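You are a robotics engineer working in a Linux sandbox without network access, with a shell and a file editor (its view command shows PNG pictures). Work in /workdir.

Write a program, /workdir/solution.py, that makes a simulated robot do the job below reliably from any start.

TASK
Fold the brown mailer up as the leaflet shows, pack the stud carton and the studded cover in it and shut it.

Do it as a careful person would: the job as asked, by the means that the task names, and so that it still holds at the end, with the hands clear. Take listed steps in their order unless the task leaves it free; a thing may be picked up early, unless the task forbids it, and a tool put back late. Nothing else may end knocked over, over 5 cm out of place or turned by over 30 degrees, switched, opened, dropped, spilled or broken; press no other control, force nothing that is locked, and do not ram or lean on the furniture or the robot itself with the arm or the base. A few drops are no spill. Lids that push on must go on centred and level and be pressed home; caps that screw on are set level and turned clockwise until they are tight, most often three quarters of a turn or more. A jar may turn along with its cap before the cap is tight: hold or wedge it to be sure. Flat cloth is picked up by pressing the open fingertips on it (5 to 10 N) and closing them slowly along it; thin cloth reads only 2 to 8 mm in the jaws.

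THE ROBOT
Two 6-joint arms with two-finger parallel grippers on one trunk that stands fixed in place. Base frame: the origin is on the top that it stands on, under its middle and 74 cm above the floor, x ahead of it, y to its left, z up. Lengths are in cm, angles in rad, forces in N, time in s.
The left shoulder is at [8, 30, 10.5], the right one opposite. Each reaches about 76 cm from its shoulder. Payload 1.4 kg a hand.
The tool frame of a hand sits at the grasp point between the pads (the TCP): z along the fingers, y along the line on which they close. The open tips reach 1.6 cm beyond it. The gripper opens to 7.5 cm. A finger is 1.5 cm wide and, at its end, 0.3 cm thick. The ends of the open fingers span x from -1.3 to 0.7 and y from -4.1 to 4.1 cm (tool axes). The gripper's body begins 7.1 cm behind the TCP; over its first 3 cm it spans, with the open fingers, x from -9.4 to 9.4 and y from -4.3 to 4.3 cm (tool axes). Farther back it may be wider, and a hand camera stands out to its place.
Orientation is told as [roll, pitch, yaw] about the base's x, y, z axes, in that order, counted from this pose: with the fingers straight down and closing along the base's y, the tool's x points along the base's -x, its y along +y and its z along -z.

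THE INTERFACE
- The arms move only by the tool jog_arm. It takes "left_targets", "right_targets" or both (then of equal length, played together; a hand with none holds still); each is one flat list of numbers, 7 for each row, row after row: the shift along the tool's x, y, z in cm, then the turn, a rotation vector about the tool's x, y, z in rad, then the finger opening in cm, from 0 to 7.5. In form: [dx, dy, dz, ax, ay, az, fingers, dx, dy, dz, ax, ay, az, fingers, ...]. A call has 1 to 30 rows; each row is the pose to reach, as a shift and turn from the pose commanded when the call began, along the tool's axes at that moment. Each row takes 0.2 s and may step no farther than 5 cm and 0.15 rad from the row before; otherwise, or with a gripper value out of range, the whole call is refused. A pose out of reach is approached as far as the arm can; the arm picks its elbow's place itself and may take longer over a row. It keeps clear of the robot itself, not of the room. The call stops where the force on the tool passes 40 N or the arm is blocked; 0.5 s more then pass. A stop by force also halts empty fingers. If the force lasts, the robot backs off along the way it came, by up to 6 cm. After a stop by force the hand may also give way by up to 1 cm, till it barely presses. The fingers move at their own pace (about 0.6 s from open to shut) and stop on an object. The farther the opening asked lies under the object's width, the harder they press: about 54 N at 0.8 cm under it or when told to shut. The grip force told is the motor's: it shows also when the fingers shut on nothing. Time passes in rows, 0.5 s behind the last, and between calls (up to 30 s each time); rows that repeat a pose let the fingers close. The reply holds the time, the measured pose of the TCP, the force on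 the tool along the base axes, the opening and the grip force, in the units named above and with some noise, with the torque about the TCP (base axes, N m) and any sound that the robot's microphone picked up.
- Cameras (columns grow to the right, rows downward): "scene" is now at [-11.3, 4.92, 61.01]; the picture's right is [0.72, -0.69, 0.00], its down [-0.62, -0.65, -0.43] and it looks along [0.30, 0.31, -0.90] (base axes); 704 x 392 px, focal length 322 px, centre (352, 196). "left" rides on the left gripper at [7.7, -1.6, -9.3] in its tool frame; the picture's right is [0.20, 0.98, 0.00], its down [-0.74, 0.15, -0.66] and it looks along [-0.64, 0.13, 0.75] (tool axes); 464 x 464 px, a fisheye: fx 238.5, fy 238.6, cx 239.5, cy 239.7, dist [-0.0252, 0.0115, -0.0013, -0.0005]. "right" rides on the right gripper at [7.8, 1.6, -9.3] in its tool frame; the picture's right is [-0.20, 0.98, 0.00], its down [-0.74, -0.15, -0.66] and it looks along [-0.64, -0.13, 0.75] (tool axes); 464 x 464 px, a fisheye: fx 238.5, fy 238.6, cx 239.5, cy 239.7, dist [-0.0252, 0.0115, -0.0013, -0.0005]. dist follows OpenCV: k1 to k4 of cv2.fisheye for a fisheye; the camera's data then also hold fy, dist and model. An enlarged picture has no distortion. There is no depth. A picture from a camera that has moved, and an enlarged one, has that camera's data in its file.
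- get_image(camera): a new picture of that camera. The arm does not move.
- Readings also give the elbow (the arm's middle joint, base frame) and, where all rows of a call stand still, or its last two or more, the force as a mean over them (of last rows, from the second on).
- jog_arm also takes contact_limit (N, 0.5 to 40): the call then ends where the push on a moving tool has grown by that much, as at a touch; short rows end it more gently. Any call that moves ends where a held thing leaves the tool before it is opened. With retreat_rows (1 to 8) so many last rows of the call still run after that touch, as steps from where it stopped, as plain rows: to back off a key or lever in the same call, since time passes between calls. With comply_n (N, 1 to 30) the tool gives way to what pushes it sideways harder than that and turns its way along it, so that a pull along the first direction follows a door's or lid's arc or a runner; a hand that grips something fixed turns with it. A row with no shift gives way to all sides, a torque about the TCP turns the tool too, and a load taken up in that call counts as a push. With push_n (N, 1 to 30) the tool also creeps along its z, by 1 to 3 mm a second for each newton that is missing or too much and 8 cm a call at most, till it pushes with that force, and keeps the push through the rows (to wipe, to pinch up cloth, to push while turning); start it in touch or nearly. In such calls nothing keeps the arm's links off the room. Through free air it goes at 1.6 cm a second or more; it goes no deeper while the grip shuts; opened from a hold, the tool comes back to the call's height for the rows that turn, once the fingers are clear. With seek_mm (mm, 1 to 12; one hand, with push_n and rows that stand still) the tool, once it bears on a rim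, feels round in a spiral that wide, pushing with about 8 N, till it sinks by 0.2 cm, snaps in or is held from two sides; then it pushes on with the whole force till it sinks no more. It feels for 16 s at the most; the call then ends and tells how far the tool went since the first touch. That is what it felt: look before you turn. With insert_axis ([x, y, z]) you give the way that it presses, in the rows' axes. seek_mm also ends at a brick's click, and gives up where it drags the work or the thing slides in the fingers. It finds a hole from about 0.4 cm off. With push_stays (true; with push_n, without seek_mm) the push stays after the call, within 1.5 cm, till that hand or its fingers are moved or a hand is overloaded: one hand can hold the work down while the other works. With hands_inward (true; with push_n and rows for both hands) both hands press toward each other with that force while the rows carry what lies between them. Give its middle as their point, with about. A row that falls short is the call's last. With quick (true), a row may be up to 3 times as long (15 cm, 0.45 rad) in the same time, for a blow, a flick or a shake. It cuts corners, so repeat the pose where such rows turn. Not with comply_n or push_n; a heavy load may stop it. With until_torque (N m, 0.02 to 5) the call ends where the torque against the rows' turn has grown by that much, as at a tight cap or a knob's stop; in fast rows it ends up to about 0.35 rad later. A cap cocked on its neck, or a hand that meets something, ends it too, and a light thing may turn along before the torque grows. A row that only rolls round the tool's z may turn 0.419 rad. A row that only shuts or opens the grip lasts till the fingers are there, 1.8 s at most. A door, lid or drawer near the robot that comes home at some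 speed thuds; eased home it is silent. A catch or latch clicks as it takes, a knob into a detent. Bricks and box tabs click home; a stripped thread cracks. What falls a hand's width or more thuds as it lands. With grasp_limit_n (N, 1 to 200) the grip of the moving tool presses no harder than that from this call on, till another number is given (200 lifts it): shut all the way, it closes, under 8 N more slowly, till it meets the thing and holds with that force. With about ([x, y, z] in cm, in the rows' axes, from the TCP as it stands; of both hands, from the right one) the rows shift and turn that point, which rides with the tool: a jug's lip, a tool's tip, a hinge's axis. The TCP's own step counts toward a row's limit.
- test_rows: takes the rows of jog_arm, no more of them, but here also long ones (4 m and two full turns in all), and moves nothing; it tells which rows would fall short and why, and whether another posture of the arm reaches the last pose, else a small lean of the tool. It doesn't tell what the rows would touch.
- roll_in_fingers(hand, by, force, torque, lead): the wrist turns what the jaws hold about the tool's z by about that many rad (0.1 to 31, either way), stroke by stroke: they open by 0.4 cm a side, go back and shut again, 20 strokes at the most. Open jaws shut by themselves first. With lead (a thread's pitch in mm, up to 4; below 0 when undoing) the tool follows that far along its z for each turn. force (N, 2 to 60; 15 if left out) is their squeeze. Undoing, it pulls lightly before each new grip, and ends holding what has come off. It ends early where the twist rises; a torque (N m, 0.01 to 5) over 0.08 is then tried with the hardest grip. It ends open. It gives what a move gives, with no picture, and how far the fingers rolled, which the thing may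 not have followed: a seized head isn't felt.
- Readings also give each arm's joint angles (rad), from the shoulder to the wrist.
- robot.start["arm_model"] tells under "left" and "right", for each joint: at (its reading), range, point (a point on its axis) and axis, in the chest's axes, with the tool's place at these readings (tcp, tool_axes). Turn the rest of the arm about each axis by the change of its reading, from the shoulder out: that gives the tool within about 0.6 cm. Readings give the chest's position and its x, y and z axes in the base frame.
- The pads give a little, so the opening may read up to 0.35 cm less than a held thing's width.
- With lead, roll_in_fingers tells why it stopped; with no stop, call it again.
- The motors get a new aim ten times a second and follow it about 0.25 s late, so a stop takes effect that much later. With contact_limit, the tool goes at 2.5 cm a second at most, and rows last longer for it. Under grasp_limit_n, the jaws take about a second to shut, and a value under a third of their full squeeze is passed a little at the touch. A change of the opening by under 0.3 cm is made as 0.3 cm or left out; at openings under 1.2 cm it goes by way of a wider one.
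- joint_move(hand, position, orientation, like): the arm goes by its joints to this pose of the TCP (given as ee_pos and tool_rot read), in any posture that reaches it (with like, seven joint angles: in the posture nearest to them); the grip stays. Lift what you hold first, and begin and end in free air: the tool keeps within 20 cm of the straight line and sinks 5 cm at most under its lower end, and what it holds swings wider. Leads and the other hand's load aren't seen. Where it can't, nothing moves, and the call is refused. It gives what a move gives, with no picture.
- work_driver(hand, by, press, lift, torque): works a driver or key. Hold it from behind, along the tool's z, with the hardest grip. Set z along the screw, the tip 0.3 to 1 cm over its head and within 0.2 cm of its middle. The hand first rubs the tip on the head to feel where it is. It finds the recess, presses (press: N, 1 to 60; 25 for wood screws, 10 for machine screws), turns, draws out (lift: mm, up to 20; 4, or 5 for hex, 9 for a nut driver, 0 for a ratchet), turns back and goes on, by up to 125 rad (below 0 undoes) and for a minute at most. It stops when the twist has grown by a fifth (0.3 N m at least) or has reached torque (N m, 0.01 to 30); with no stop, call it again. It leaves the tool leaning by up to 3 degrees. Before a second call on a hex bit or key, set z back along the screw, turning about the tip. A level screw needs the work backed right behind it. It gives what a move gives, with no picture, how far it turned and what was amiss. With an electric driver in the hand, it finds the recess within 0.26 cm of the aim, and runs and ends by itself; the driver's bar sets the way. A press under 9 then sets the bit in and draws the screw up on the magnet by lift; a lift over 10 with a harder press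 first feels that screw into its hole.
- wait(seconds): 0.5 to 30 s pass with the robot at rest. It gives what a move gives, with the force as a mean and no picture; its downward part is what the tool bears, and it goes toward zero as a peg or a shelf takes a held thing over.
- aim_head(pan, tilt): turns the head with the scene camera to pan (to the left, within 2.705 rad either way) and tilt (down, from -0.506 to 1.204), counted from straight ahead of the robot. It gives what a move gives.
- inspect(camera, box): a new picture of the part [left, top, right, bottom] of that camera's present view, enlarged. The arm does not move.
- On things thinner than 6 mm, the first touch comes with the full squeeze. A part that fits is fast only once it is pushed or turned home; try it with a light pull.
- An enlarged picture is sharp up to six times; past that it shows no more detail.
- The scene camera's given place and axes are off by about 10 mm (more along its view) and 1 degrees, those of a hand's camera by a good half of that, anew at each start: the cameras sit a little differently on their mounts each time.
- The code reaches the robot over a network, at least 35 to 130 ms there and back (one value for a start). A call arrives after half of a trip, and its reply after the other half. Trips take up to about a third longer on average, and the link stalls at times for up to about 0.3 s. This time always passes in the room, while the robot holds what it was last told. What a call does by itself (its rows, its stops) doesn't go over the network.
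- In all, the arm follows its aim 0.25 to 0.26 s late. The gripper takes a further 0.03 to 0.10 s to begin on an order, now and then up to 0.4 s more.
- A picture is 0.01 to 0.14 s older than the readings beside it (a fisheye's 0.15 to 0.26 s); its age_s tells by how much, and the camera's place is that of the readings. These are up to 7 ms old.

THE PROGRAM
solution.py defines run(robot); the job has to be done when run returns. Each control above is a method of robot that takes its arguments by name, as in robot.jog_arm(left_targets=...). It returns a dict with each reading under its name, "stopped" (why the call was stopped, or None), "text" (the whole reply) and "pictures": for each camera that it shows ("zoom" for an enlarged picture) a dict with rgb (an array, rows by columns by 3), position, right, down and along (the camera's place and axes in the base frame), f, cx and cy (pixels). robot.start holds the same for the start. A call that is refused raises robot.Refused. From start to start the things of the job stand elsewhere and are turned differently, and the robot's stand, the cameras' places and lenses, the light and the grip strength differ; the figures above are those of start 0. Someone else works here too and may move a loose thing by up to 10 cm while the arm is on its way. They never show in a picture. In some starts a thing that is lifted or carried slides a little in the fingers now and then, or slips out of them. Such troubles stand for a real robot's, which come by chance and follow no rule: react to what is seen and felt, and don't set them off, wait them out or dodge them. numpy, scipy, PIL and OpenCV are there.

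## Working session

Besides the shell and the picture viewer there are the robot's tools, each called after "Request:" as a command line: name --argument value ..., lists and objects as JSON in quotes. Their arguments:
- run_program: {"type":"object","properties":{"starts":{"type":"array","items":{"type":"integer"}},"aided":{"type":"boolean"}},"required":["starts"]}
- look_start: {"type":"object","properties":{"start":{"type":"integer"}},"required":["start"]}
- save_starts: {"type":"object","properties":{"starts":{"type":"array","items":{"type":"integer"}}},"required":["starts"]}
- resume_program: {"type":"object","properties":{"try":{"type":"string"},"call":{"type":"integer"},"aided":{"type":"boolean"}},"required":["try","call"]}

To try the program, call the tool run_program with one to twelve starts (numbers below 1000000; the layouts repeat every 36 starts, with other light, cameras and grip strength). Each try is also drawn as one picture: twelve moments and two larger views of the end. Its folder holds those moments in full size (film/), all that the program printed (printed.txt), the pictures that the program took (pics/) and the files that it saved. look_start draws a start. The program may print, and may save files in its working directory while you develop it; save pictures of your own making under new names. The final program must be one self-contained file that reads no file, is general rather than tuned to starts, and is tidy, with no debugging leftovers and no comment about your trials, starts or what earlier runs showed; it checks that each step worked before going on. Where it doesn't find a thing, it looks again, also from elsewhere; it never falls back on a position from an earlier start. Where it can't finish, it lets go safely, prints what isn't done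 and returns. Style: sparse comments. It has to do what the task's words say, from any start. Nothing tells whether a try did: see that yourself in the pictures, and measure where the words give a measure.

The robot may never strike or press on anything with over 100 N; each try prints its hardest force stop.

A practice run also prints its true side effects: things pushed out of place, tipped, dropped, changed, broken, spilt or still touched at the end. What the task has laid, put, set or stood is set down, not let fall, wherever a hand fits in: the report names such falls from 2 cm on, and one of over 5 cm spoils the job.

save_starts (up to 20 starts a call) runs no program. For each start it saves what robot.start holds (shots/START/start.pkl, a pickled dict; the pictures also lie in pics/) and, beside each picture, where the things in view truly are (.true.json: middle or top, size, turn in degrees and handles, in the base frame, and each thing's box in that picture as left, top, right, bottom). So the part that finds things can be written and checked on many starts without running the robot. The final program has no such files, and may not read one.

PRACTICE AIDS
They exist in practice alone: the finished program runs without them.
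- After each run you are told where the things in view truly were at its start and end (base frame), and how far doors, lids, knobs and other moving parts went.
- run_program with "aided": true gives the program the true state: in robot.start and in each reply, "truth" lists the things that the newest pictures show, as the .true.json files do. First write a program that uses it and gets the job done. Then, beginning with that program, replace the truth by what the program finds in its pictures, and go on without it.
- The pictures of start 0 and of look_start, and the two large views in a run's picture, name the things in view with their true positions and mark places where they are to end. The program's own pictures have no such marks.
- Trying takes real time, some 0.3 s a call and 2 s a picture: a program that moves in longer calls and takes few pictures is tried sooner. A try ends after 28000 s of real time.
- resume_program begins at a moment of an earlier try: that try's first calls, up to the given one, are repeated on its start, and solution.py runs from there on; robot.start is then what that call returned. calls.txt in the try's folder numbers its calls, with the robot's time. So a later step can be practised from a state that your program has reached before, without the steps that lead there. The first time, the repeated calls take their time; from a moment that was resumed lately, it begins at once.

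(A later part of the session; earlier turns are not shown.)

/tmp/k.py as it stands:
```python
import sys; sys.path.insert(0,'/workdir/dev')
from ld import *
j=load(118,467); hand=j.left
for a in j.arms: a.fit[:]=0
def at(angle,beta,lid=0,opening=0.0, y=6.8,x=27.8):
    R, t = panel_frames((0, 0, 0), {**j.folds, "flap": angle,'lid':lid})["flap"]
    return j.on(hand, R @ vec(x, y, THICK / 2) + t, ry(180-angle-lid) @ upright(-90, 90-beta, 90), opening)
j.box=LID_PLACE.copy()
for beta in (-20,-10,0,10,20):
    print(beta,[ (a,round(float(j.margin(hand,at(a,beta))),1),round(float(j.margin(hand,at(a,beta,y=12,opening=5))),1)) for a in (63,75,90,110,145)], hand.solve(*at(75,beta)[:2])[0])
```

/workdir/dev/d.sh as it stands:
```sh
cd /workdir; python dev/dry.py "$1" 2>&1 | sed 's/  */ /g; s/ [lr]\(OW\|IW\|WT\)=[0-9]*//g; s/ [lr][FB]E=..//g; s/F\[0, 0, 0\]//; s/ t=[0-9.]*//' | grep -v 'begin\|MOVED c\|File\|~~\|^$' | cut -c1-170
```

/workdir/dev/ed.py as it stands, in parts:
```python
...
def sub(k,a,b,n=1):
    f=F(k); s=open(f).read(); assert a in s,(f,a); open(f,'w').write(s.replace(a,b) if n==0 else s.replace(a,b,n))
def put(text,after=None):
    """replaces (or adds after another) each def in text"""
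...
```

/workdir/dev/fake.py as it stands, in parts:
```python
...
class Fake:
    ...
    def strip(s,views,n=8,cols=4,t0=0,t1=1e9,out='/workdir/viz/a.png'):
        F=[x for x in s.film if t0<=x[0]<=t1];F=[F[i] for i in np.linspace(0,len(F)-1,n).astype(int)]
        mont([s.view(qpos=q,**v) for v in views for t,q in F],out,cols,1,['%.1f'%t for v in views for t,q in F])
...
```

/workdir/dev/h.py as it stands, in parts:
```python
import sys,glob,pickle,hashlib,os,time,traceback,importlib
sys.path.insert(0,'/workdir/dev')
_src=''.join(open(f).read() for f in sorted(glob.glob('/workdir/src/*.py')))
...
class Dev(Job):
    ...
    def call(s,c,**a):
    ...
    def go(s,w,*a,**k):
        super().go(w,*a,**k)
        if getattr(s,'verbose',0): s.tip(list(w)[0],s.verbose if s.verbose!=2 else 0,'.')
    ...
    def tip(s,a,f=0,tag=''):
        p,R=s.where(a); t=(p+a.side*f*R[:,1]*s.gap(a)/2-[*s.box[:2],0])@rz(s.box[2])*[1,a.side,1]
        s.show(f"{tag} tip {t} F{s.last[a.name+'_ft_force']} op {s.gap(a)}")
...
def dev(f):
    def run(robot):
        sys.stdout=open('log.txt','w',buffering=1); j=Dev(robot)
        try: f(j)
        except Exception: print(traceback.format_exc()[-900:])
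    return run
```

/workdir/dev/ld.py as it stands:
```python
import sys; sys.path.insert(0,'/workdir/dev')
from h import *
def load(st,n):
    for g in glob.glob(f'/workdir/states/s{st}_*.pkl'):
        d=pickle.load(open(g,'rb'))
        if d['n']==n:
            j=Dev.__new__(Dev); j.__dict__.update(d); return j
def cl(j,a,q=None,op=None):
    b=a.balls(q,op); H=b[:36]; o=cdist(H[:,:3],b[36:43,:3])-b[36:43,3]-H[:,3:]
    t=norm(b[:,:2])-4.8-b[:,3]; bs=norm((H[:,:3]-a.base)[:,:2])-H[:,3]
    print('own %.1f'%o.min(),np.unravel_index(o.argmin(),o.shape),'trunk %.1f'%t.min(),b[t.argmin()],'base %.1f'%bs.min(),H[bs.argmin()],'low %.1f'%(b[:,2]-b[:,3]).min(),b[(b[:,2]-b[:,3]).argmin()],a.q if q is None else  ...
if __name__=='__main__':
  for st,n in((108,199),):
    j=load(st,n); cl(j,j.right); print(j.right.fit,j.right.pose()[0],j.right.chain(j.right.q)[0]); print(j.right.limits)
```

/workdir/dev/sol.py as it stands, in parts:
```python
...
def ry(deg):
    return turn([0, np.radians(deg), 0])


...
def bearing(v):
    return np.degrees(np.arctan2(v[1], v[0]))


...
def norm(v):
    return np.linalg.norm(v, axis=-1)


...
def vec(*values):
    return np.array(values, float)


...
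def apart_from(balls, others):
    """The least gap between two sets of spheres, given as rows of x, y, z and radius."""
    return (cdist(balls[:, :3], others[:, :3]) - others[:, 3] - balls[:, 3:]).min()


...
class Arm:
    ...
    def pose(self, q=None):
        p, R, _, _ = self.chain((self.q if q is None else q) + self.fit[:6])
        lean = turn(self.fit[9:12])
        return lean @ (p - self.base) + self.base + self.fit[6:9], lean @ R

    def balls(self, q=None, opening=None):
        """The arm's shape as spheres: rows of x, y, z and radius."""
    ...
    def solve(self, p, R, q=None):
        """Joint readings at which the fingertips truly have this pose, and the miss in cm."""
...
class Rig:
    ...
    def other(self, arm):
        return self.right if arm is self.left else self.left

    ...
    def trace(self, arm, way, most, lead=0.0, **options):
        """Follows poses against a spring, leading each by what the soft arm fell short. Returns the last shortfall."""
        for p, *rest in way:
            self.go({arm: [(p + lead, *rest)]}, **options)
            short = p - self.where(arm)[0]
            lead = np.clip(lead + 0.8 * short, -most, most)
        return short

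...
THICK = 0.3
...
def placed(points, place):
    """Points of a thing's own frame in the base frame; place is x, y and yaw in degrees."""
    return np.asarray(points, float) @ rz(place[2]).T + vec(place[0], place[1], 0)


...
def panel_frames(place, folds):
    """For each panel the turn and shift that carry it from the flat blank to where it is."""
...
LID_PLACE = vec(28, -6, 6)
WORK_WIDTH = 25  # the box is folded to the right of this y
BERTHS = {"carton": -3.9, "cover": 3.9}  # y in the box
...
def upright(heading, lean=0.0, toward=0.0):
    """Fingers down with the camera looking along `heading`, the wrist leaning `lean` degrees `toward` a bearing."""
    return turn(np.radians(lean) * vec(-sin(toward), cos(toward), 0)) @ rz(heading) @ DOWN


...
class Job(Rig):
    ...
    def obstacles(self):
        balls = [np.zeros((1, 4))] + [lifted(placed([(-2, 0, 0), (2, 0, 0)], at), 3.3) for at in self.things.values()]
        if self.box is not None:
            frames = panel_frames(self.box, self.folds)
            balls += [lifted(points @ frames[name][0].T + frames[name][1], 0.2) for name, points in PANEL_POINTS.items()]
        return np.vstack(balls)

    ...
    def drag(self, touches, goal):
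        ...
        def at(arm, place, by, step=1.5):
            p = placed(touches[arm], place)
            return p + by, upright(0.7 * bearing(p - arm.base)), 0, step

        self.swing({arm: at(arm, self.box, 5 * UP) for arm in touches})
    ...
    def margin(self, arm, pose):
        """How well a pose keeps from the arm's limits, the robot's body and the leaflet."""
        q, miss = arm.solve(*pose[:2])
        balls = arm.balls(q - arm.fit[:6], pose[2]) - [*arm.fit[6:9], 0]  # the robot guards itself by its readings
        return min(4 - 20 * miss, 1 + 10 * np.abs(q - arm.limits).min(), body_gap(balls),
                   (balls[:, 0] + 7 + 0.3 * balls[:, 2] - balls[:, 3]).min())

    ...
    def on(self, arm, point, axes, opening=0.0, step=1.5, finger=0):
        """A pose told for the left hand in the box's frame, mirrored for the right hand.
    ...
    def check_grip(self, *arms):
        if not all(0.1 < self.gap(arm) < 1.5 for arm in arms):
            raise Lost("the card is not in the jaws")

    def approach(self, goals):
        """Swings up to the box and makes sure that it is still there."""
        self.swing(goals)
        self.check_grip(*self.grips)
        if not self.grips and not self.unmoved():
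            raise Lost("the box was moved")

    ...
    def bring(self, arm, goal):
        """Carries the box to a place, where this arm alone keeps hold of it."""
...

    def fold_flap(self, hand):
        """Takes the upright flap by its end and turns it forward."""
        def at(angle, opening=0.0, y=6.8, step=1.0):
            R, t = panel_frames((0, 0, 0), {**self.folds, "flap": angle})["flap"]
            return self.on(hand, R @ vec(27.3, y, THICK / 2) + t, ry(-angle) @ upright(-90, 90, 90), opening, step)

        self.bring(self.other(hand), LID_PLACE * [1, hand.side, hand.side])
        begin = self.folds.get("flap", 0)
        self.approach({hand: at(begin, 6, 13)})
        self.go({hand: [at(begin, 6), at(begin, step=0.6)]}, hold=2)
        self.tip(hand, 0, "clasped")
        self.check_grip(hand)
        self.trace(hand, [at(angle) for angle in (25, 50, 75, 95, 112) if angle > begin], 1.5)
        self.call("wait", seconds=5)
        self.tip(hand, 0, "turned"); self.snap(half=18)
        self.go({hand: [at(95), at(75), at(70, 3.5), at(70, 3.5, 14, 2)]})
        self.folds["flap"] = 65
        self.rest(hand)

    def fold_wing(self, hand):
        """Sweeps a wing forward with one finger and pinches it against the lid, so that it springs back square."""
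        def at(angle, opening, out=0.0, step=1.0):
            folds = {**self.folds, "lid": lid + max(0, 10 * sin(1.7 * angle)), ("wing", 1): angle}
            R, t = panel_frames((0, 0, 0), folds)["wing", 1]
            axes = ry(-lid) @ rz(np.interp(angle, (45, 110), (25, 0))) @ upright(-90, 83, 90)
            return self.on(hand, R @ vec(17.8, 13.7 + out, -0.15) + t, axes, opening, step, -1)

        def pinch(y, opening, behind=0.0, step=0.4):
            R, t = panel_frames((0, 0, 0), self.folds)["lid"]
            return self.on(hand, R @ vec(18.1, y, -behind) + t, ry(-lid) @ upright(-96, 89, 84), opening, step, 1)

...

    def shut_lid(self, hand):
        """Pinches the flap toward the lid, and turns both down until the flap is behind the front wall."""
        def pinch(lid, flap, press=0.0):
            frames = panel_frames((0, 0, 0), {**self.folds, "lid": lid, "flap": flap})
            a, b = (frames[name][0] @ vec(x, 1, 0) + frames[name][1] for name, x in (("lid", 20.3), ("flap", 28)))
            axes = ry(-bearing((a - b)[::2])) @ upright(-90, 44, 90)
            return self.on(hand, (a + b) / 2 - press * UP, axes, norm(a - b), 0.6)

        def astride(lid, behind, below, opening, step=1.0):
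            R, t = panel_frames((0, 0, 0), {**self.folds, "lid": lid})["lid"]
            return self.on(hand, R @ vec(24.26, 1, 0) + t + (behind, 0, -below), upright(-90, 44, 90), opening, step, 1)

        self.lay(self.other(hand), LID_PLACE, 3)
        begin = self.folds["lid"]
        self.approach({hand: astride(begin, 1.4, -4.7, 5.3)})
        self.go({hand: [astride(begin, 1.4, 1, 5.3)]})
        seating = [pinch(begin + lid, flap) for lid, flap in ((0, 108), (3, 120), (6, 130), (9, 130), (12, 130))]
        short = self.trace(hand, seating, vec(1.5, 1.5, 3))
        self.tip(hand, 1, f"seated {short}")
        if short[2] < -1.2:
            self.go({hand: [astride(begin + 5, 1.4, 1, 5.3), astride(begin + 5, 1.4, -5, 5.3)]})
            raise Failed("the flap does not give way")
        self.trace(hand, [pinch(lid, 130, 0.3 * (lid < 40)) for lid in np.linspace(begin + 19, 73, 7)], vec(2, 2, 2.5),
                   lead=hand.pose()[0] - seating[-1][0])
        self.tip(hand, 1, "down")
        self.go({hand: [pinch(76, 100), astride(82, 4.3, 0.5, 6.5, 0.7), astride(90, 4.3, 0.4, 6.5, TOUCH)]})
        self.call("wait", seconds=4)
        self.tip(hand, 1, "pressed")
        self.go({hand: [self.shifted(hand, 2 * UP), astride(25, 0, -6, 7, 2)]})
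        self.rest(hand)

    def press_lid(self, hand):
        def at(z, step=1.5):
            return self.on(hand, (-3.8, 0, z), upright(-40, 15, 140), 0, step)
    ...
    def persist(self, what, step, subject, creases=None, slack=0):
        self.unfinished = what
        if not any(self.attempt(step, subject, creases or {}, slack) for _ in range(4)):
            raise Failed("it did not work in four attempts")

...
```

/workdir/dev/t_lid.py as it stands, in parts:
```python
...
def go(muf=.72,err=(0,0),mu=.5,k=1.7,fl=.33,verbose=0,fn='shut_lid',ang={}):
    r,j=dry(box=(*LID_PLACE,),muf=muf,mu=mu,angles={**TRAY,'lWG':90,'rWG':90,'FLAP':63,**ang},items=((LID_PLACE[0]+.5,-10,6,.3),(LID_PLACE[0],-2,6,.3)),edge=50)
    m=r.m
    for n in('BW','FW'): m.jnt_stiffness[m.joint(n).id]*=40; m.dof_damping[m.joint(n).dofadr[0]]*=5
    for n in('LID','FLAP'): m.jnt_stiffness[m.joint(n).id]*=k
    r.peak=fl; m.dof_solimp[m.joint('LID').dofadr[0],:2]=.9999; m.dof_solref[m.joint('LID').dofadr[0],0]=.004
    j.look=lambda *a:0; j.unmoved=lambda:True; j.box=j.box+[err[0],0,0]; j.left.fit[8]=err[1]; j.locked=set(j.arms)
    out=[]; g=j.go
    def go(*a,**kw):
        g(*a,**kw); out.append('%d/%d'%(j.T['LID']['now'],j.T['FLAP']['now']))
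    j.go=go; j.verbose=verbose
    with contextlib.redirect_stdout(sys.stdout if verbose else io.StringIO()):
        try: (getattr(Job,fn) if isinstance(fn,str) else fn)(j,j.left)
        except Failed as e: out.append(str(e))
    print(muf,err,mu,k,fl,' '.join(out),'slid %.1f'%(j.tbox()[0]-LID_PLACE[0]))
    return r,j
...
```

View /workdir/viz/a.png

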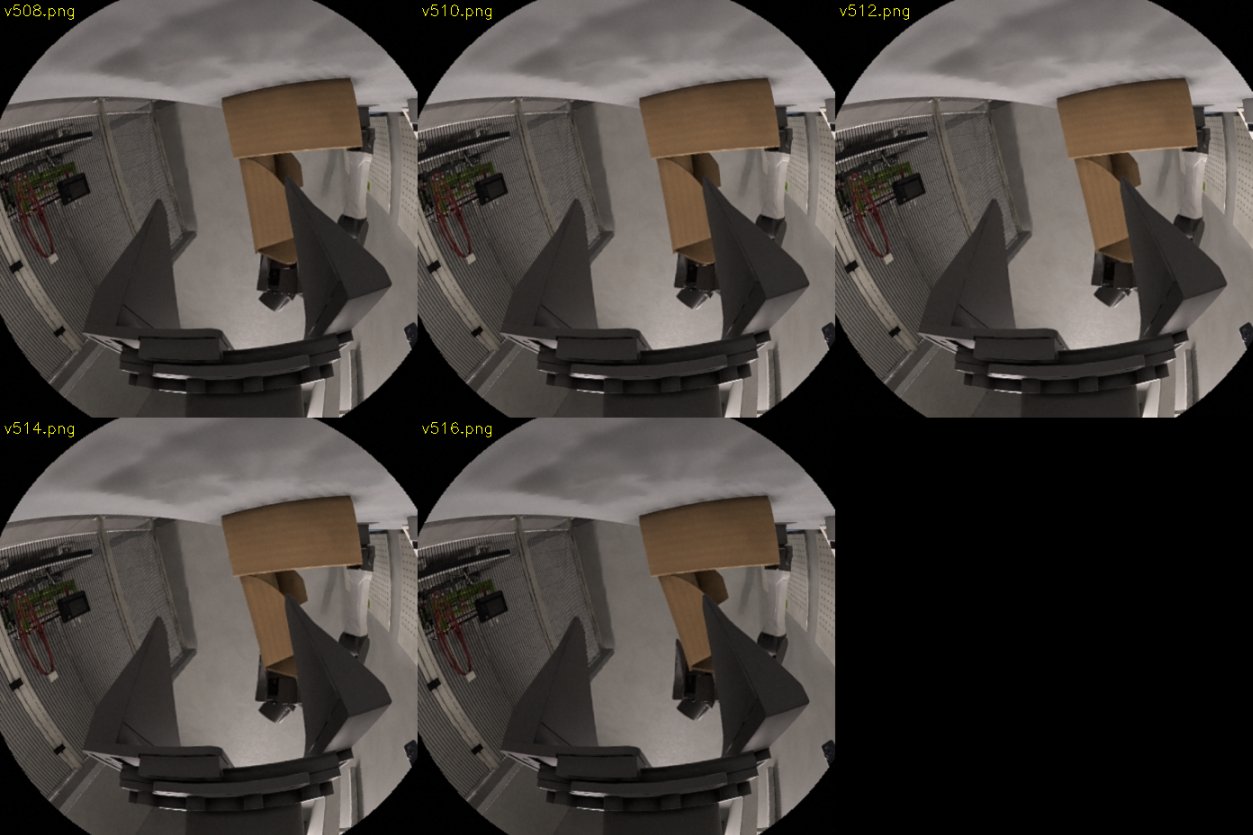

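```bash
cd /workdir; grep -a "begin folding the right wing" runs/093_*/log.txt | cut -c1-60; cat > /tmp/e.py <<'EOF'
import sys; sys.path.insert(0,'/workdir/dev')
from ed import *
put('''
    def fold_flap(self, hand):
        """Turns the flap forward by its end, as far as the wrist rolls. A half folded flap is taken the other way up."""
        def at(angle, opening=0.0, y=6.8, step=1.0):
            R, t = panel_frames((0, 0, 0), {**self.folds, "flap": angle - lid})["flap"]
            return self.on(hand, R @ vec(27.5, y, THICK / 2) + t, ry(roll - angle) @ upright(-90, 90, 90), opening, step)

        self.bring(self.other(hand), LID_PLACE * [1, hand.side, hand.side])
        lid, flap = self.folds["lid"], self.folds.get("flap", 0)
        roll, begin, end, rest = (0, lid + flap, 110, 65) if flap < 45 else (180, max(lid + flap, 78), lid + 146, 85)
        self.approach({hand: at(begin, 6, 13)})
        self.go({hand: [at(begin, 6), at(begin, step=0.6)]}, hold=2)
        self.tip(hand, 0, "clasped")
        self.check_grip(hand)
        self.trace(hand, [at(angle) for angle in np.linspace(begin, end, 5)[1:]], 1.5)
        self.call("wait", seconds=6)
        self.tip(hand, 0, "turned")
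        self.go({hand: [at(rest + 35), at(rest + 12), at(rest + 5, 3.5), at(rest + 5, 3.5, 14, 2)]})
        self.folds["flap"] = rest
        self.rest(hand)

    def shut(self):
        self.folds["lid"] = 0
        self.persist("folding the tuck flap", self.fold_flap, self.right, {"flap": 63}, 18)
        self.persist("creasing the tuck flap", self.fold_flap, self.right, {"flap": 83}, 9)
        for hand in (self.right, self.left):
            self.persist(f"folding the {hand.name} wing", self.fold_wing, hand, {("wing", hand.side): 90}, 20)
        self.persist("tucking the lid in", self.shut_lid, self.left, {"lid": 86, "flap": 93}, 14)
        self.persist("pressing the lid home", self.press_lid, self.left, {"lid": 91}, 10)
''')
sub('40','''            p = placed(touches[arm], place)
            return p + by, upright(0.7 * bearing(p - arm.base)), 0, step''','''            p = placed(touches[arm], place)
            out = p - arm.base
            return p + by, upright(0.7 * bearing(out), np.interp(norm(out), (11, 19), (35, 0)), bearing(out)), 0, step''')
EOF
python /tmp/e.py; cat > solution.py <<'EOF'
import sys; sys.path.insert(0,'/workdir/dev')
from h import *
def main(j):
    def stop(h): raise Exception('end')
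    j.shut_lid=stop
    try: Job.shut(j)
    finally: del j.shut_lid
_k=Dev.keep
def keep(s):
    x=s.__dict__.pop('shut_lid',None); _k(s)
    if x: s.shut_lid=x
Dev.keep=keep
run=dev(main)
EOF
cp solution.py dev/s_wings.py
```

```text
runs/093_start109/log.txt:[489] MARK begin folding the right
runs/093_start112/log.txt:[459] MARK begin folding the right
runs/093_start118/log.txt:[452] MARK begin folding the right
runs/093_start121/log.txt:[450] MARK begin folding the right
runs/093_start124/log.txt:[506] MARK begin folding the right
runs/093_start124/log.txt:[521] MARK begin folding the right
runs/093_start127/log.txt:[442] MARK begin folding the right
runs/093_start130/log.txt:[460] MARK begin folding the right
runs/093_start133/log.txt:[468] MARK begin folding the right
runs/093_start139/log.txt:[454] MARK begin folding the right
runs/093_start142/log.txt:[485] MARK begin folding the right
```

Request:
resume_program --try "093_start118" --call 452 --aided true

```text
start 118: the program ran to its end; ended at 1106 s after 58 calls; force stops 0; side effects: spares box right side is still touched; spares box right inner is still touched; picture: runs/096_start118/film.png
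truly, at the start (base frame, cm): brown mailer middle [17.2, 2.7, 0.2], turned 125.0 degrees; stud carton middle [25.6, 35.0, 1.0], turned -15.0 degrees; brown mailer inside top [16.9, 2.4, 0.3], turned 125.0 degrees; studded cover middle [18.9, 45.4, 0.9], turned -97.0 degrees; brown mailer left inner wall middle [28.9, -14.3, 0.2], turned to 0.0 degrees (shut 90.0, open 0.0); brown mailer left wall top middle [27.0, -11.6, 0.2], turned to 0.0 degrees (shut 90.0, open 0.0); brown mailer left outer wall middle [25.1, -8.8, 0.2], turned to 0.0 degrees (shut 90.0, open 0.0); brown mailer left front ear middle [32.2, -3.1, 0.2], turned to -0.0 degrees (shut 90.0, open 0.0); brown mailer left back ear middle [17.2, -13.4, 0.2], turned to 0.0 degrees (shut 90.0, open 0.0); brown mailer left lid wing middle [8.9, -17.6, 0.2], turned to 0.0 degrees (shut 90.0, open 0.0); brown mailer front wall middle [24.8, 7.9, 0.2], turned to 0.0 degrees (shut 90.0, open 0.0); brown mailer back wall middle [9.6, -2.6, 0.2], turned to -0.0 degrees (shut 90.0, open 0.0)
truly, at the end (base frame, cm): brown mailer middle [28.1, -6.4, 0.2], turned -84.0 degrees; stud carton middle [29.3, -10.0, 1.3], turned -173.0 degrees; brown mailer inside top [28.5, -6.4, 0.3], turned -84.0 degrees; studded cover middle [28.7, -2.1, 1.2], turned -173.0 degrees; brown mailer right wall top middle [29.1, -16.8, 6.3], turned to 79.1 degrees (shut 90.0, open 0.0); brown mailer right inner wall middle [29.1, -16.6, 3.4], turned to 101.3 degrees (shut 90.0, open 0.0); brown mailer right outer wall middle [29.1, -17.2, 3.2], turned to 90.1 degrees (shut 90.0, open 0.0); brown mailer right lid wing middle [32.9, -15.7, 12.4], turned to 91.4 degrees (shut 90.0, open 0.0); brown mailer front wall middle [22.0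, -7.0, 3.2], turned to 89.6 degrees (shut 90.0, open 0.0); brown mailer back wall middle [34.2, -5.8, 3.3], turned to 90.2 degrees (shut 90.0, open 0.0); brown mailer lid middle [34.2, -5.8, 12.3], turned to -0.6 degrees (shut 90.0, open 0.0); brown mailer tuck flap middle [31.6, -6.1, 18.7], turned to 81.6 degrees (shut 90.0, open 0.0); brown mailer left inner wall middle [27.1, 3.7, 3.4], turned to 98.9 degrees (shut 90.0, open 0.0); brown mailer left wall top middle [27.1, 4.0, 6.3], turned to 80.3 degrees (shut 90.0, open 0.0); brown mailer left outer wall middle [27.1, 4.4, 3.2], turned to 89.6 degrees (shut 90.0, open 0.0); brown mailer left lid wing middle [31.0, 3.5, 12.4], turned to 91.5 degrees (shut 90.0, open 0.0)
truly, parts that move: brown mailer left inner wall turns from 90 (shut) to 0 (open) degrees: 0 at the start, 0 to 108.7 on the way, 98.9 at the end; brown mailer left wall top turns from 90 (shut) to 0 (open) degrees: 0 at the start, -1.3 to 99.6 on the way, 80.3 at the end; brown mailer left outer wall turns from 90 (shut) to 0 (open) degrees: 0 at the start, -4.9 to 93.9 on the way, 89.6 at the end; brown mailer left front ear turns from 90 (shut) to 0 (open) degrees: -0 at the start, -9.4 to 143.4 on the way, 89.5 at the end; brown mailer left back ear turns from 90 (shut) to 0 (open) degrees: 0 at the start, -20.9 to 145.7 on the way, 89.6 at the end; brown mailer left lid wing turns from 90 (shut) to 0 (open) degrees: 0 at the start, 0 to 155.2 on the way, 91.5 at the end; brown mailer front wall turns from 90 (shut) to 0 (open) degrees: 0 at the start, -0.1 to 140.7 on the way, 89.6 at the end; brown mailer back wall turns from 90 (shut) to 0 (open) degrees: -0 at the start, -0.7 to 138.5 on the way, 90.2 at the end
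```

```bash
cd /workdir; python dev/st.py 096 "." LID,FLAP,lWG,rWG,F,box "." | cut -c1-150; grep -a "TXT\|STOP\|TIGHT" runs/096*/log.txt
```

```text
== 118 452  [27.6 -7.4 -10.]
   LOOK 0.052 err [0.14 -0.12 0.31] LID=0/0
   held -2.0 10.6 3.9 F[-0.7,-0.9,1.8] op 0.87  [27.6 -7.4 -10.]
   LOOK 0.009 err [0.18 -0.14 -0.23] LID=-0/0
   clasped 6.1 6.8 21.8 F[-1.6,-1.0,0.3] op 0.2 FLAP=2 [27.8 5.9 -6.]
   turned 2.9 6.8 16.6 F[-1.1,4.2,3.3] op 0.2 FLAP=109 [28.1 5.9 -5.]
   LOOK 0.006 err [0.25 -0.06 0.56] LID=-0/1 FLAP=63/64
== 118 468 FLAP=64 [27.9 5.9 -6.]
   LOOK 0.007 err [0.22 -0.11 0.66] LID=-1/1 FLAP=63/64
   clasped 3.1 6.8 18.8 F[-0.6,-4.1,0.2] op 0.2 FLAP=78 [28.8 7.4 -2.]
   turned 3.9 6.8 15.5 F[0.5,-1.9,0.0] op 0.2 LID=4 FLAP=138 rWG=-5 [29. 6.8 -2.] tilt 3
   LOOK 0.005 err [0.18 -0.09 0.32] LID=-1/-0 FLAP=83/82
== 118 480 FLAP=82 [28.4 7. -4.]
   LOOK 0.006 err [0.22 -0.14 0.45] LID=-1/-0 FLAP=83/82
   poked 2.4 8.8 11.5 F[-3.6,-3.5,-1.3] op 6.08 LID=2 FLAP=82 rWG=115 [27.7 6. -8.]
   pinched 0.2 6.0 4.0 12.3 F[-3.3,-3.3,0.0] op 2.6 FLAP=82 rWG=155 [27.7 6. -8.]
   LOOK 0.006 err [0.17 -0.13 0.77] LID=-2/-1 FLAP=83/82 rWG=90/92
== 118 492 FLAP=82 rWG=92 [27.7 6. -8.]
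   LOOK 0.014 err [0.17 -0.19 0.28] LID=-1/-1 FLAP=83/82
   LOOK 0.004 err [0.1 -0.36 0.25] LID=-1/-1 FLAP=83/82
   held -1.9 10.6 3.8 F[-0.2,0.5,1.7] op 0.85 FLAP=82 rWG=92 [27.7 5.8 -7.]
   LOOK 0.006 err [0.2 -0.31 -0.17] LID=-1/-1 FLAP=83/82
   poked 2.5 8.9 11.4 F[-4.0,4.7,0.0] op 6.01 FLAP=82 lWG=97 rWG=92 [27.9 -6.2 6.]
   pinched 1.1 6.1 3.9 12.6 F[-1.1,2.3,-1.0] op 2.49 FLAP=82 lWG=155 rWG=91 [28.1 -6.5 5.]
   LOOK 0.006 err [0.21 -0.38 -0.53] LID=-0/-1 FLAP=83/82 lWG=90/92
== 118 510 FLAP=82 lWG=92 rWG=91 [28.1 -6.4 6.]
```

```bash
cd /workdir; ls -l --time-style=full-iso dev/s_wings.py runs/096*/ runs/095*/log.txt runs/094*/log.txt /tmp/k.py | awk '{print $7,$9}' | cut -c1-8,19- | head -50; for d in runs/093_*; do stat -c '%y %n' $d/log.txt | cut -c12-19,36-; done
```

```text
22:27:22 /tmp/k.py
23:03:20 dev/s_wings.py
22:59:08 runs/094_start118/log.txt
23:01:54 runs/095_start118/log.txt
 
 
 
00:00:00 calls.txt
23:36:39 film
00:00:00 film.png
23:35:50 log.txt
23:27:48 look454.pkl
23:28:00 look457.pkl
23:29:24 look468.pkl
23:29:30 look470.pkl
23:32:20 look480.pkl
23:32:27 look482.pkl
23:33:45 look492.pkl
23:33:58 look495.pkl
23:34:13 look497.pkl
23:34:30 look500.pkl
23:35:50 look510.pkl
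23:35:48 pics
23:03:52 printed.txt
23:03:52 solution.py
23:27:48 v454L.png
23:28:00 v457L.png
23:29:24 v468L.png
23:29:30 v470L.png
23:32:20 v480L.png
23:32:27 v482L.png
23:33:45 v492L.png
23:33:58 v495L.png
23:34:13 v497L.png
23:34:30 v500L.png
23:35:50 v510L.png
22:10:57 runs/093_start109/log.txt
22:08:50 runs/093_start112/log.txt
21:37:14 runs/093_start115/log.txt
22:08:35 runs/093_start118/log.txt
22:09:28 runs/093_start121/log.txt
22:13:49 runs/093_start124/log.txt
22:08:43 runs/093_start127/log.txt
22:11:55 runs/093_start130/log.txt
22:09:41 runs/093_start133/log.txt
21:37:13 runs/093_start136/log.txt
22:11:01 runs/093_start139/log.txt
22:09:12 runs/093_start142/log.txt
```

```bash
cd /workdir; cat > /tmp/k.py <<'EOF'
import sys; sys.path.insert(0,'/workdir/dev')
from ld import *
j=load(118,510); hand=j.left
for a in j.arms: a.fit[:]=0
j.things={}
def pinch(lid, flap, rear=4, front=3.7, slack=0.0, back=0,lean=28):
    frames = panel_frames((0, 0, 0), {**j.folds, "lid": lid, "flap": flap})
    a, b = (frames[name][0] @ vec(24.26+x, -0.5, -slack) + frames[name][1] for name, x in (("lid", -rear), ("flap", front)))
    axes = ry(-bearing((a - b)[::2])) @ upright(-90, lean, 90)
    return j.on(hand, (a + b) / 2 - back*axes[:,2], axes, norm(a - b), 0.6)
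for box in [(28,-6,6),(26,-5,15),(26,-5,25),(25,-8,20)]:
    j.box=vec(*box); ob=j.obstacles()[1:]
    print(box)
    for lean in (20,28,35):
        print('  ',lean,[round(float(j.margin(hand,pinch(*k,lean=lean))),1) for k in [(0,82,2,4.3,.9,4.5),(0,82,2,4.3,.9),(0,108,3.5,4),(10,128),(35,128),(55,128),(62,125),(70,115,4,3),(78,100,4,1.4,.3),(45,85,2,4.3,.9,4.5),(45,108,3.5,4)]])
    res=[]
    for y in (-2,-5):
      for h in range(-180,180,20):
        for lean in (30,45,60,75):
            for tw in range(10,100,15):
                P=j.on(j.right,(6.8,-y,2.5),upright(h,lean,tw),0)
                q,m=j.right.solve(*P[:2])
                if m>.05: continue
                b=j.right.balls(q,0)
                res.append((round(min(j.margin(j.right,P),3*apart_from(b[4:],ob),(b[:,2]-b[:,3]).min()),2),y,h,lean,tw))
    print('  ',[tuple(map(float,r)) for r in sorted(res)[::-1][:5]])
EOF
time python /tmp/k.py
```

```text
(28, -6, 6)
   20 [-338.2, -307.1, -283.0, -157.1, 4.0, 4.0, 4.0, 4.0, 4.0, 4.0, 4.0]
   28 [-300.6, -242.2, -232.1, 1.9, 4.0, 4.0, 4.0, 4.0, 4.0, 4.0, 4.0]
   35 [-257.3, -163.5, 1.4, 4.0, 4.0, 4.0, 4.0, 4.0, 4.0, 4.0, 4.0]
   [(2.2, -5.0, -40.0, 60.0, 70.0), (2.19, -5.0, 0.0, 45.0, 70.0), (2.12, -2.0, -20.0, 60.0, 70.0), (2.12, -5.0, -20.0, 60.0, 70.0), (2.11, -5.0, -20.0, 45.0, 70.0)]
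(26, -5, 15)
   20 [-342.6, -270.1, -186.9, 1.7, 3.9, 4.0, 4.0, 4.0, 3.9, 3.9, 3.9]
   28 [-228.7, -40.1, 2.1, 3.9, 4.0, 4.0, 4.0, 4.0, 3.9, 4.0, 3.8]
   35 [-14.5, 3.1, 3.8, 4.0, 4.0, 4.0, 4.0, 4.0, 4.0, 4.0, 4.0]
   [(2.19, -5.0, 0.0, 45.0, 70.0), (2.12, -2.0, -20.0, 60.0, 70.0), (2.11, -5.0, -20.0, 45.0, 70.0), (2.1, -2.0, -40.0, 60.0, 70.0), (1.89, -5.0, -40.0, 30.0, 55.0)]
(26, -5, 25)
   20 [-268.5, -73.1, 1.5, 3.1, 3.8, 4.0, 4.0, 4.0, 3.9, 3.2, 4.0]
   28 [-13.9, 3.0, 3.9, 4.0, 3.9, 4.0, 4.0, 4.0, 4.0, 4.0, 4.0]
   35 [3.4, 3.9, 4.0, 4.0, 3.8, 4.0, 4.0, 4.0, 4.0, 4.0, 4.0]
   [(1.5, -2.0, -40.0, 45.0, 70.0), (1.46, -5.0, 0.0, 45.0, 70.0), (1.41, -5.0, -20.0, 45.0, 70.0), (1.4, -5.0, -40.0, 45.0, 70.0), (1.26, -2.0, 0.0, 30.0, 70.0)]
(25, -8, 20)
   20 [-285.2, -143.1, -48.8, 2.3, 4.0, 4.0, 4.0, 4.0, 3.9, 2.9, 4.0]
   28 [-105.9, 2.1, 3.6, 4.0, 3.8, 4.0, 4.0, 4.0, 4.0, 4.0, 4.0]
   35 [2.9, 3.9, 4.0, 4.0, 4.0, 4.0, 4.0, 4.0, 4.0, 4.0, 4.0]
   [(2.19, -5.0, 0.0, 45.0, 70.0), (2.11, -5.0, -20.0, 45.0, 70.0), (1.9, -5.0, -40.0, 30.0, 55.0), (1.75, -2.0, 60.0, 30.0, 40.0), (1.52, -5.0, 60.0, 30.0, 40.0)]
real	0m25.990s
user	0m24.986s
sys	0m0.618s
```

```bash
cd /workdir; cp -r src /tmp/src_093; cat > /tmp/e.py <<'EOF'
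import sys; sys.path.insert(0,'/workdir/dev')
from ed import *
put('''
    def shut_lid(self, hand):
        """Pinches the flap toward the lid and turns both down, while the other hand keeps the box from sliding away."""
        def pinch(lid, flap, rear=4.0, front=3.7, slack=0.0, back=0.0, step=0.6):
            frames = panel_frames((0, 0, 0), {**self.folds, "lid": lid, "flap": flap})
            a, b = (frames[name][0] @ vec(24.26 + x, -0.5, -slack) + frames[name][1]
                    for name, x in (("lid", -rear), ("flap", front)))
            axes = ry(-bearing((a - b)[::2])) @ upright(-90, np.interp(lid + flap, (100, 140), (37, 28)), 90)
            return self.on(hand, (a + b) / 2 - back * axes[:, 2], axes, norm(a - b), step)

        def on_top(z, step):
            return self.on(hand, (-2, -0.5, z), upright(-90, 28, 90), 6.5, step, 1)

        def behind(x):
            return self.on(helper, (x, 4, 2.5), upright(-20, 52, 68))

        helper = self.other(hand)
        self.lay(helper, SHUT_PLACE, 2)
        lid, flap = self.folds["lid"], self.folds["flap"]
        self.approach({helper: behind(9.5), hand: pinch(lid, max(flap, 82), 2, 4.3, 0.9, 4.5)})
        self.go({helper: [behind(6.9)], hand: [pinch(lid, flap, 2, 4.3, 0.9, step=1)]})
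        seating = [pinch(lid, 94, 2.7, 4.3, 0.2), pinch(lid, 108, 3.3, 4.1), pinch(lid + 3, 120), pinch(lid + 7, 127)]
        self.trace(hand, seating, 1.5)
        self.tip(hand, 1, "seated")
        closing = [*(pinch(angle, 127) for angle in np.arange(lid + 13, 58, 8)), pinch(62, 125), pinch(70, 115, front=3)]
        self.trace(hand, closing, vec(1.2, 1.2, 2), lead=hand.pose()[0] - seating[-1][0])
        self.tip(hand, 1, "down")
        self.trace(hand, [pinch(79, 100, front=1.5, slack=0.2), *[on_top(5.8, TOUCH)] * 3], 2, lead=-0.8 * UP)
        self.call("wait", seconds=5)
        self.tip(hand, 1, "pressed")
        self.go({hand: [on_top(9, 1), on_top(17, 2)], helper: [behind(9.5)]})
        self.rest()
''')
sub('40','WORK_WIDTH =','SHUT_PLACE = vec(25.5, -6, 23)\nWORK_WIDTH =')
EOF
python /tmp/e.py; sed -i "s/box=(\*LID_PLACE,)/box=(*SHUT_PLACE,)/; s/items=((LID_PLACE\[0\]+.5,-10,6,.3),(LID_PLACE\[0\],-2,6,.3))/items=[(*placed((0,y,0),SHUT_PLACE)[:2],SHUT_PLACE[2],.3) for y in (-4,4)]/; s/-LID_PLACE\[0\]/-SHUT_PLACE[0]/; s/'FLAP':63/'FLAP':82/" dev/t_lid.py; cat > /tmp/t.py <<'EOF'
import sys; sys.path.insert(0,'/workdir/dev')
from t_lid import *
r,j=go(.3,verbose=1)
r.strip([dict(az=-70,el=15,at=(26,-6,10)),dict(az=200,el=45,at=(26,-6,8))],n=8,t0=6)
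for muf in (.15,.72):
    for err in((0,0),(.6,.6),(-.6,-.6),(.6,-.6),(-.6,.6)): go(muf,err,mu=min(muf,.5))
go(.3,mu=.3,ang={'LID':45},fl=0)
EOF
python /tmp/t.py | sed 's/  */ /g; s/ [lr]\(OW\|IW\|WT\|WG\)=[0-9]*//g; s/ [lr][FB]E=..//g; s/F\[0, 0, 0\]//; s/ FW=.. BW=..//' | cut -c1-190
```

```text
0.3 (0, 0) 0.5 1.7 0.33 the right arm cannot reach [35.8 -6. 2.5] slid 0.0Traceback (most recent call last):
  File "/tmp/t.py", line 4, in <module>
    r.strip([dict(az=-70,el=15,at=(26,-6,10)),dict(az=200,el=45,at=(26,-6,8))],n=8,t0=6)
    ~~~~~~~^^^^^^^^^^^^^^^^^^^^^^^^^^^^^^^^^^^^^^^^^^^^^^^^^^^^^^^^^^^^^^^^^^^^^^^^^^^^^
  File "/workdir/dev/fake.py", line 124, in strip
    F=[x for x in s.film if t0<=x[0]<=t1];F=[F[i] for i in np.linspace(0,len(F)-1,n).astype(int)]
                                             ~^^^
IndexError: list index out of range
```

View /workdir/viz/a.png

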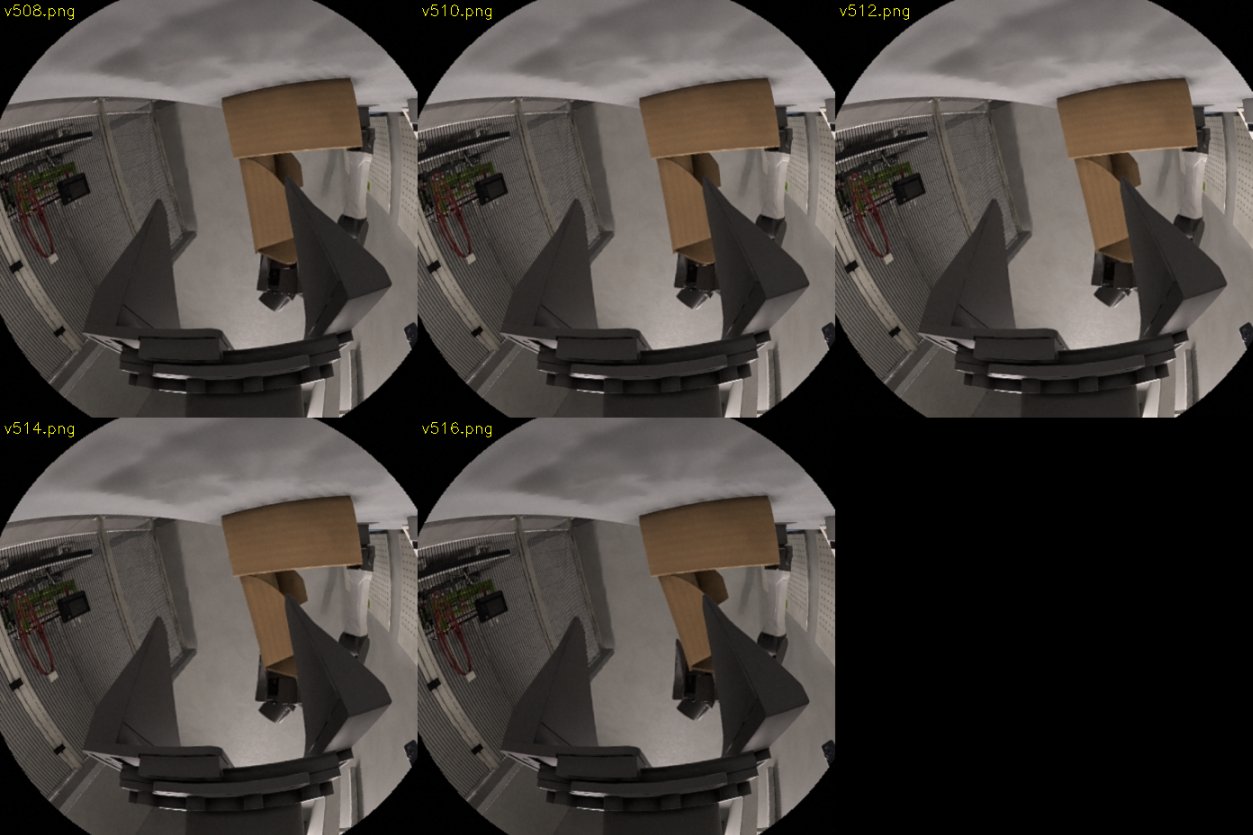

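```bash
cd /workdir; cat > /tmp/k.py <<'EOF'
import sys; sys.path.insert(0,'/workdir/dev')
from ld import *
j=load(118,510); hand=j.left
for a in j.arms: a.fit[:]=0
j.things={}
for box in [(25,-5,20),(24,-3,18),(25,-2,15)]:
    j.box=vec(*box); ob=j.obstacles()[1:]
    res=[]
    for y in (3,5):
      for h in range(-30,91,15):
        for lean in (20,30,38,46):
            for tw in range(40,100,12):
                m=9
                for x in (9,6.9):
                    P=j.on(j.right,(x,y,2.5),upright(h,lean,tw),0)
                    q,mm=j.right.solve(*P[:2])
                    m=min(m,j.margin(j.right,P)) if mm<.05 else -9
                    if m<2: break
                if m<2: continue
                b=j.right.balls(q,0)
                res.append((round(min(m-1,3*apart_from(b[4:],ob),apart_from(b[20:],ob)),2),y,h,lean,tw))
    print(box,[tuple(map(float,r)) for r in sorted(res)[::-1][:6]])
    def pinch(lid, flap, rear=4, front=3.7, slack=0.0, back=0,lean=28):
        frames = panel_frames((0, 0, 0), {**j.folds, "lid": lid, "flap": flap})
        a, b = (frames[name][0] @ vec(24.26+x, -0.5, -slack) + frames[name][1] for name, x in (("lid", -rear), ("flap", front)))
        axes = ry(-bearing((a - b)[::2])) @ upright(-90, np.interp(lid + flap, (100, 140), (38, 28)), 90)
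        return j.on(hand, (a + b) / 2 - back*axes[:,2], axes, norm(a - b), 0.6)
    for d in ((0,0,0),(1.5,0,-5)):
        j.box=vec(*box)+d
        print('  ',[round(float(j.margin(hand,pinch(*k))),1) for k in [(0,82,2,4.3,.9,4.5),(0,82,2,4.3,.9),(0,108,3.5,4),(10,128),(35,128),(55,128),(62,125),(70,115,4,3),(78,100,4,1.4,.3),(45,85,2,4.3,.9,4.5),(45,108,3.5,4)]])
EOF
time python /tmp/k.py
```

```text
(25, -5, 20) [(1.24, 5.0, -15.0, 38.0, 76.0), (1.18, 5.0, -15.0, 46.0, 76.0), (1.16, 5.0, 0.0, 46.0, 76.0), (0.8, 5.0, -30.0, 30.0, 64.0), (0.79, 3.0, -30.0, 38.0, 64.0), (0.74, 3.0, -15.0, 46.0, 76.0)]
   [3.6, 3.9, 4.0, 4.0, 3.9, 4.0, 4.0, 4.0, 3.9, 4.0, 3.9]
   [1.7, 4.0, 3.8, 3.9, 4.0, 4.0, 4.0, 4.0, 3.8, 4.0, 4.0]
(24, -3, 18) [(1.57, 5.0, -30.0, 38.0, 64.0), (1.23, 5.0, -15.0, 38.0, 76.0), (1.18, 5.0, -15.0, 46.0, 76.0), (1.16, 5.0, 0.0, 46.0, 76.0), (1.05, 5.0, -15.0, 38.0, 64.0), (1.02, 3.0, -30.0, 46.0, 64.0)]
   [3.0, 4.0, 3.9, 4.0, 4.0, 4.0, 4.0, 4.0, 3.8, 4.0, 3.9]
   [1.2, 3.6, 4.0, 3.9, 4.0, 4.0, 4.0, 4.0, 3.9, 4.0, 4.0]
(25, -2, 15) [(1.67, 5.0, -30.0, 38.0, 64.0), (1.31, 3.0, -30.0, 46.0, 64.0), (1.23, 5.0, -15.0, 38.0, 76.0), (1.18, 5.0, -15.0, 46.0, 76.0), (1.16, 5.0, 0.0, 46.0, 76.0), (1.05, 5.0, -15.0, 38.0, 64.0)]
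   [1.7, 4.0, 4.0, 4.0, 4.0, 4.0, 4.0, 4.0, 3.8, 4.0, 3.8]
   [-80.2, 2.3, 3.3, 3.5, 4.0, 4.0, 4.0, 4.0, 4.0, 4.0, 4.0]
real	0m5.681s
user	0m5.532s
sys	0m0.308s
```

```bash
cd /workdir; sed -i 's/SHUT_PLACE = vec(25.5, -6, 23)/SHUT_PLACE = vec(24.5, -4.5, 19)/' src/40_job.py; sed -i 's/(x, 4, 2.5), upright(-20, 52, 68)/(x, 4.5, 2.5), upright(-15, 38, 72)/; s/behind(9.5)/behind(9)/; s/(37, 28)/(38, 28)/' src/60_lid.py
python /tmp/t.py | sed 's/  */ /g; s/ [lr]\(OW\|IW\|WT\|WG\)=[0-9]*//g; s/ [lr][FB]E=..//g; s/F\[0, 0, 0\]//; s/ FW=.. BW=..//' | cut -c1-150
```

```text
[3] t=9.1 . tip [6.89 4.51 2.55]  op 0.0 box [24.5 -4.5 19. ] FLAP=82
[4] t=10.2 . tip [ 6.69 -0.48 15.71]  op 5.42 box [24.5 -4.5 19. ] FLAP=91
 hits l.f1/FLAP:0.5
[5] t=11.1 . tip [ 6.32 -0.53 15.24]  op 4.65 box [24.5 -4.5 19. ] FLAP=106
 hits l.f1/FLAP:1.5 l.f0/LID:0.9
[6] t=12.0 . tip [ 6.15 -0.68 14.66]  op 4.15 box [24.5 -4.5 19. ] FLAP=117
 hits l.f0/LID:2.0 l.f1/FLAP:2.4
[7] t=13.1 . tip [ 5.83 -0.71 14.56]  op 3.76 box [24.5 -4.5 19. ] LID=2 FLAP=126
 hits l.f0/LID:2.5 l.f1/FLAP:2.8
[7] t=13.1 seated tip [ 5.83 -0.71 14.56]  op 3.76 box [24.5 -4.5 19. ] LID=2 FLAP=126
[8] t=14.0 . tip [ 5.3 -0.75 14.45]  op 3.77 box [24.4 -4.6 18.9] LID=5 FLAP=129
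 hits l.f0/LID:3.4 l.f1/FLAP:2.8
[9] t=15.3 . tip [ 4.31 -0.8 14.2 ]  op 3.78 box [24.3 -4.6 18.9] LID=11 FLAP=131
 hits l.f0/LID:5.2 l.f1/FLAP:2.8
[10] t=16.6 . tip [ 2.67 -0.76 13.62]  op 3.79 box [24.1 -4.7 18.9] LID=22 FLAP=132
 hits l.f0/LID:6.6 l.f1/FLAP:2.8
[11] t=17.7 . tip [ 0.86 -0.63 12.51]  op 3.78 box [24. -4.7 18.9] LID=38 FLAP=129
 hits l.f0/LID:6.1 l.f1/FLAP:3.1
[12] t=18.8 . tip [ 0.04 -0.46 11.74]  op 3.77 box [24.1 -4.6 18.9] LID=47 FLAP=129
 hits l.f0/LID:4.2 l.f1/FLAP:3.1
[13] t=19.9 . tip [-0.37 -0.35 11.06]  op 3.77 box [24.1 -4.6 18.9] LID=54 FLAP=129
 hits l.f0/LID:2.7 l.f1/FLAP:3.1
[14] t=21.0 . tip [-0.76 -0.33 10.06]  op 3.88 box [24.3 -4.5 18.9] LID=62 FLAP=129
 hits l.f0/LID:2.9 l.f1/FLAP:3.1
[15] t=21.9 . tip [-0.94 -0.4 9.27]  op 4.16 box [24.4 -4.5 18.9] LID=68 FLAP=123
 hits l.f0/LID:5.0 l.f1/FLAP:3.1
[15] t=21.9 down tip [-0.94 -0.4 9.27]  op 4.16 box [24.4 -4.5 18.9] LID=68 FLAP=123
[16] t=23.2 . tip [-1.48 -0.59 8. ]  op 4.56 box [24.4 -4.5 19. ] LID=78 FLAP=104
 hits l.f0/LID:5.3 l.f1/FLAP:3.4
[17] t=24.9 . tip [-1.5 -1.01 6.26]  op 6.51 box [24.4 -4.6 19. ] LID=92 FLAP=89
 hits l.f0/LID:6.6 l.f1/FLAP:3.0
[18] t=25.8 . tip [-1.77 -1.01 6.26]  op 6.51 box [24.4 -4.6 19. ] LID=91 FLAP=89
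 hits l.f0/LID:5.1
[19] t=26.7 . tip [-1.98 -0.92 6.25]  op 6.51 box [24.4 -4.6 19. ] LID=92 FLAP=89
 hits l.f0/LID:4.3
[20] t=31.7 pressed tip [-2.19 -0.82 6.24]  op 6.5 box [24.3 -4.6 19. ] LID=92 FLAP=89
 hits l.f0/LID:5.0
[21] t=34.0 . tip [-1.91 -0.47 16.98]  op 6.5 box [24.3 -4.6 19. ] LID=87 FLAP=93
 hits l.f0/LID:4.9
0.3 (0, 0) 0.5 1.7 0.33 0/82 0/91 0/105 0/117 1/126 5/128 10/131 22/131 37/129 46/128 54/129 62/128 68/122 78/103 91/88 91/88 91/88 87/92 slid -0.2
0.15 (0, 0) 0.15 1.7 0.33 0/82 0/91 0/105 0/118 2/127 4/129 7/137 7/142 7/139 8/139 20/139 30/137 30/135 40/144 48/135 50/133 50/133 36/84 slid -4.8
0.15 (0.6, 0.6) 0.15 1.7 0.33 0/82 0/97 0/115 0/126 0/135 1/137 5/141 5/141 5/139 11/139 22/139 31/137 31/136 46/147 49/135 50/134 50/134 23/85 slid -
0.15 (-0.6, -0.6) 0.15 1.7 0.33 0/82 0/85 0/97 2/108 4/117 6/120 7/133 7/145 7/139 13/139 16/140 29/137 29/134 31/139 50/133 53/130 54/128 42/84 slid 
0.15 (0.6, -0.6) 0.15 1.7 0.33 0/82 0/84 0/98 0/111 0/120 2/124 7/128 7/143 7/139 12/139 22/139 28/137 29/133 31/138 51/132 55/127 56/125 44/83 slid -
0.15 (-0.6, 0.6) 0.15 1.7 0.33 0/82 0/97 0/114 2/124 4/132 6/134 7/142 7/141 7/139 11/139 22/139 31/137 31/136 46/147 49/135 50/133 50/133 22/85 slid 
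0.72 (0, 0) 0.5 1.7 0.33 0/82 0/91 0/105 0/116 2/126 5/128 10/131 22/131 36/130 47/129 54/129 62/128 68/123 77/106 91/88 91/88 91/88 87/92 slid -0.2
0.72 (0.6, 0.6) 0.5 1.7 0.33 0/82 0/97 0/116 0/125 0/134 2/136 7/138 15/140 30/140 47/138 54/138 63/136 69/134 71/122 92/87 91/88 91/88 86/93 slid -2.
0.72 (-0.6, -0.6) 0.5 1.7 0.33 0/82 0/85 0/96 1/105 4/116 7/119 14/121 25/121 38/119 46/119 53/120 60/121 65/114 74/100 89/90 90/90 90/89 86/93 slid -
0.72 (0.6, -0.6) 0.5 1.7 0.33 0/82 0/84 0/98 0/110 0/120 2/123 7/126 15/129 29/128 43/127 49/128 59/128 65/123 72/108 90/90 90/89 90/89 86/93 slid 0.2
0.72 (-0.6, 0.6) 0.5 1.7 0.33 0/82 0/96 0/113 1/121 4/131 7/133 14/135 27/135 42/133 49/131 57/130 66/129 72/123 81/103 92/87 91/88 91/88 87/92 slid -
0.3 (0, 0) 0.3 1.7 0 47/82 49/91 50/103 54/112 59/119 65/117 70/110 80/97 91/88 91/88 91/88 71/100 slid 0.2
```

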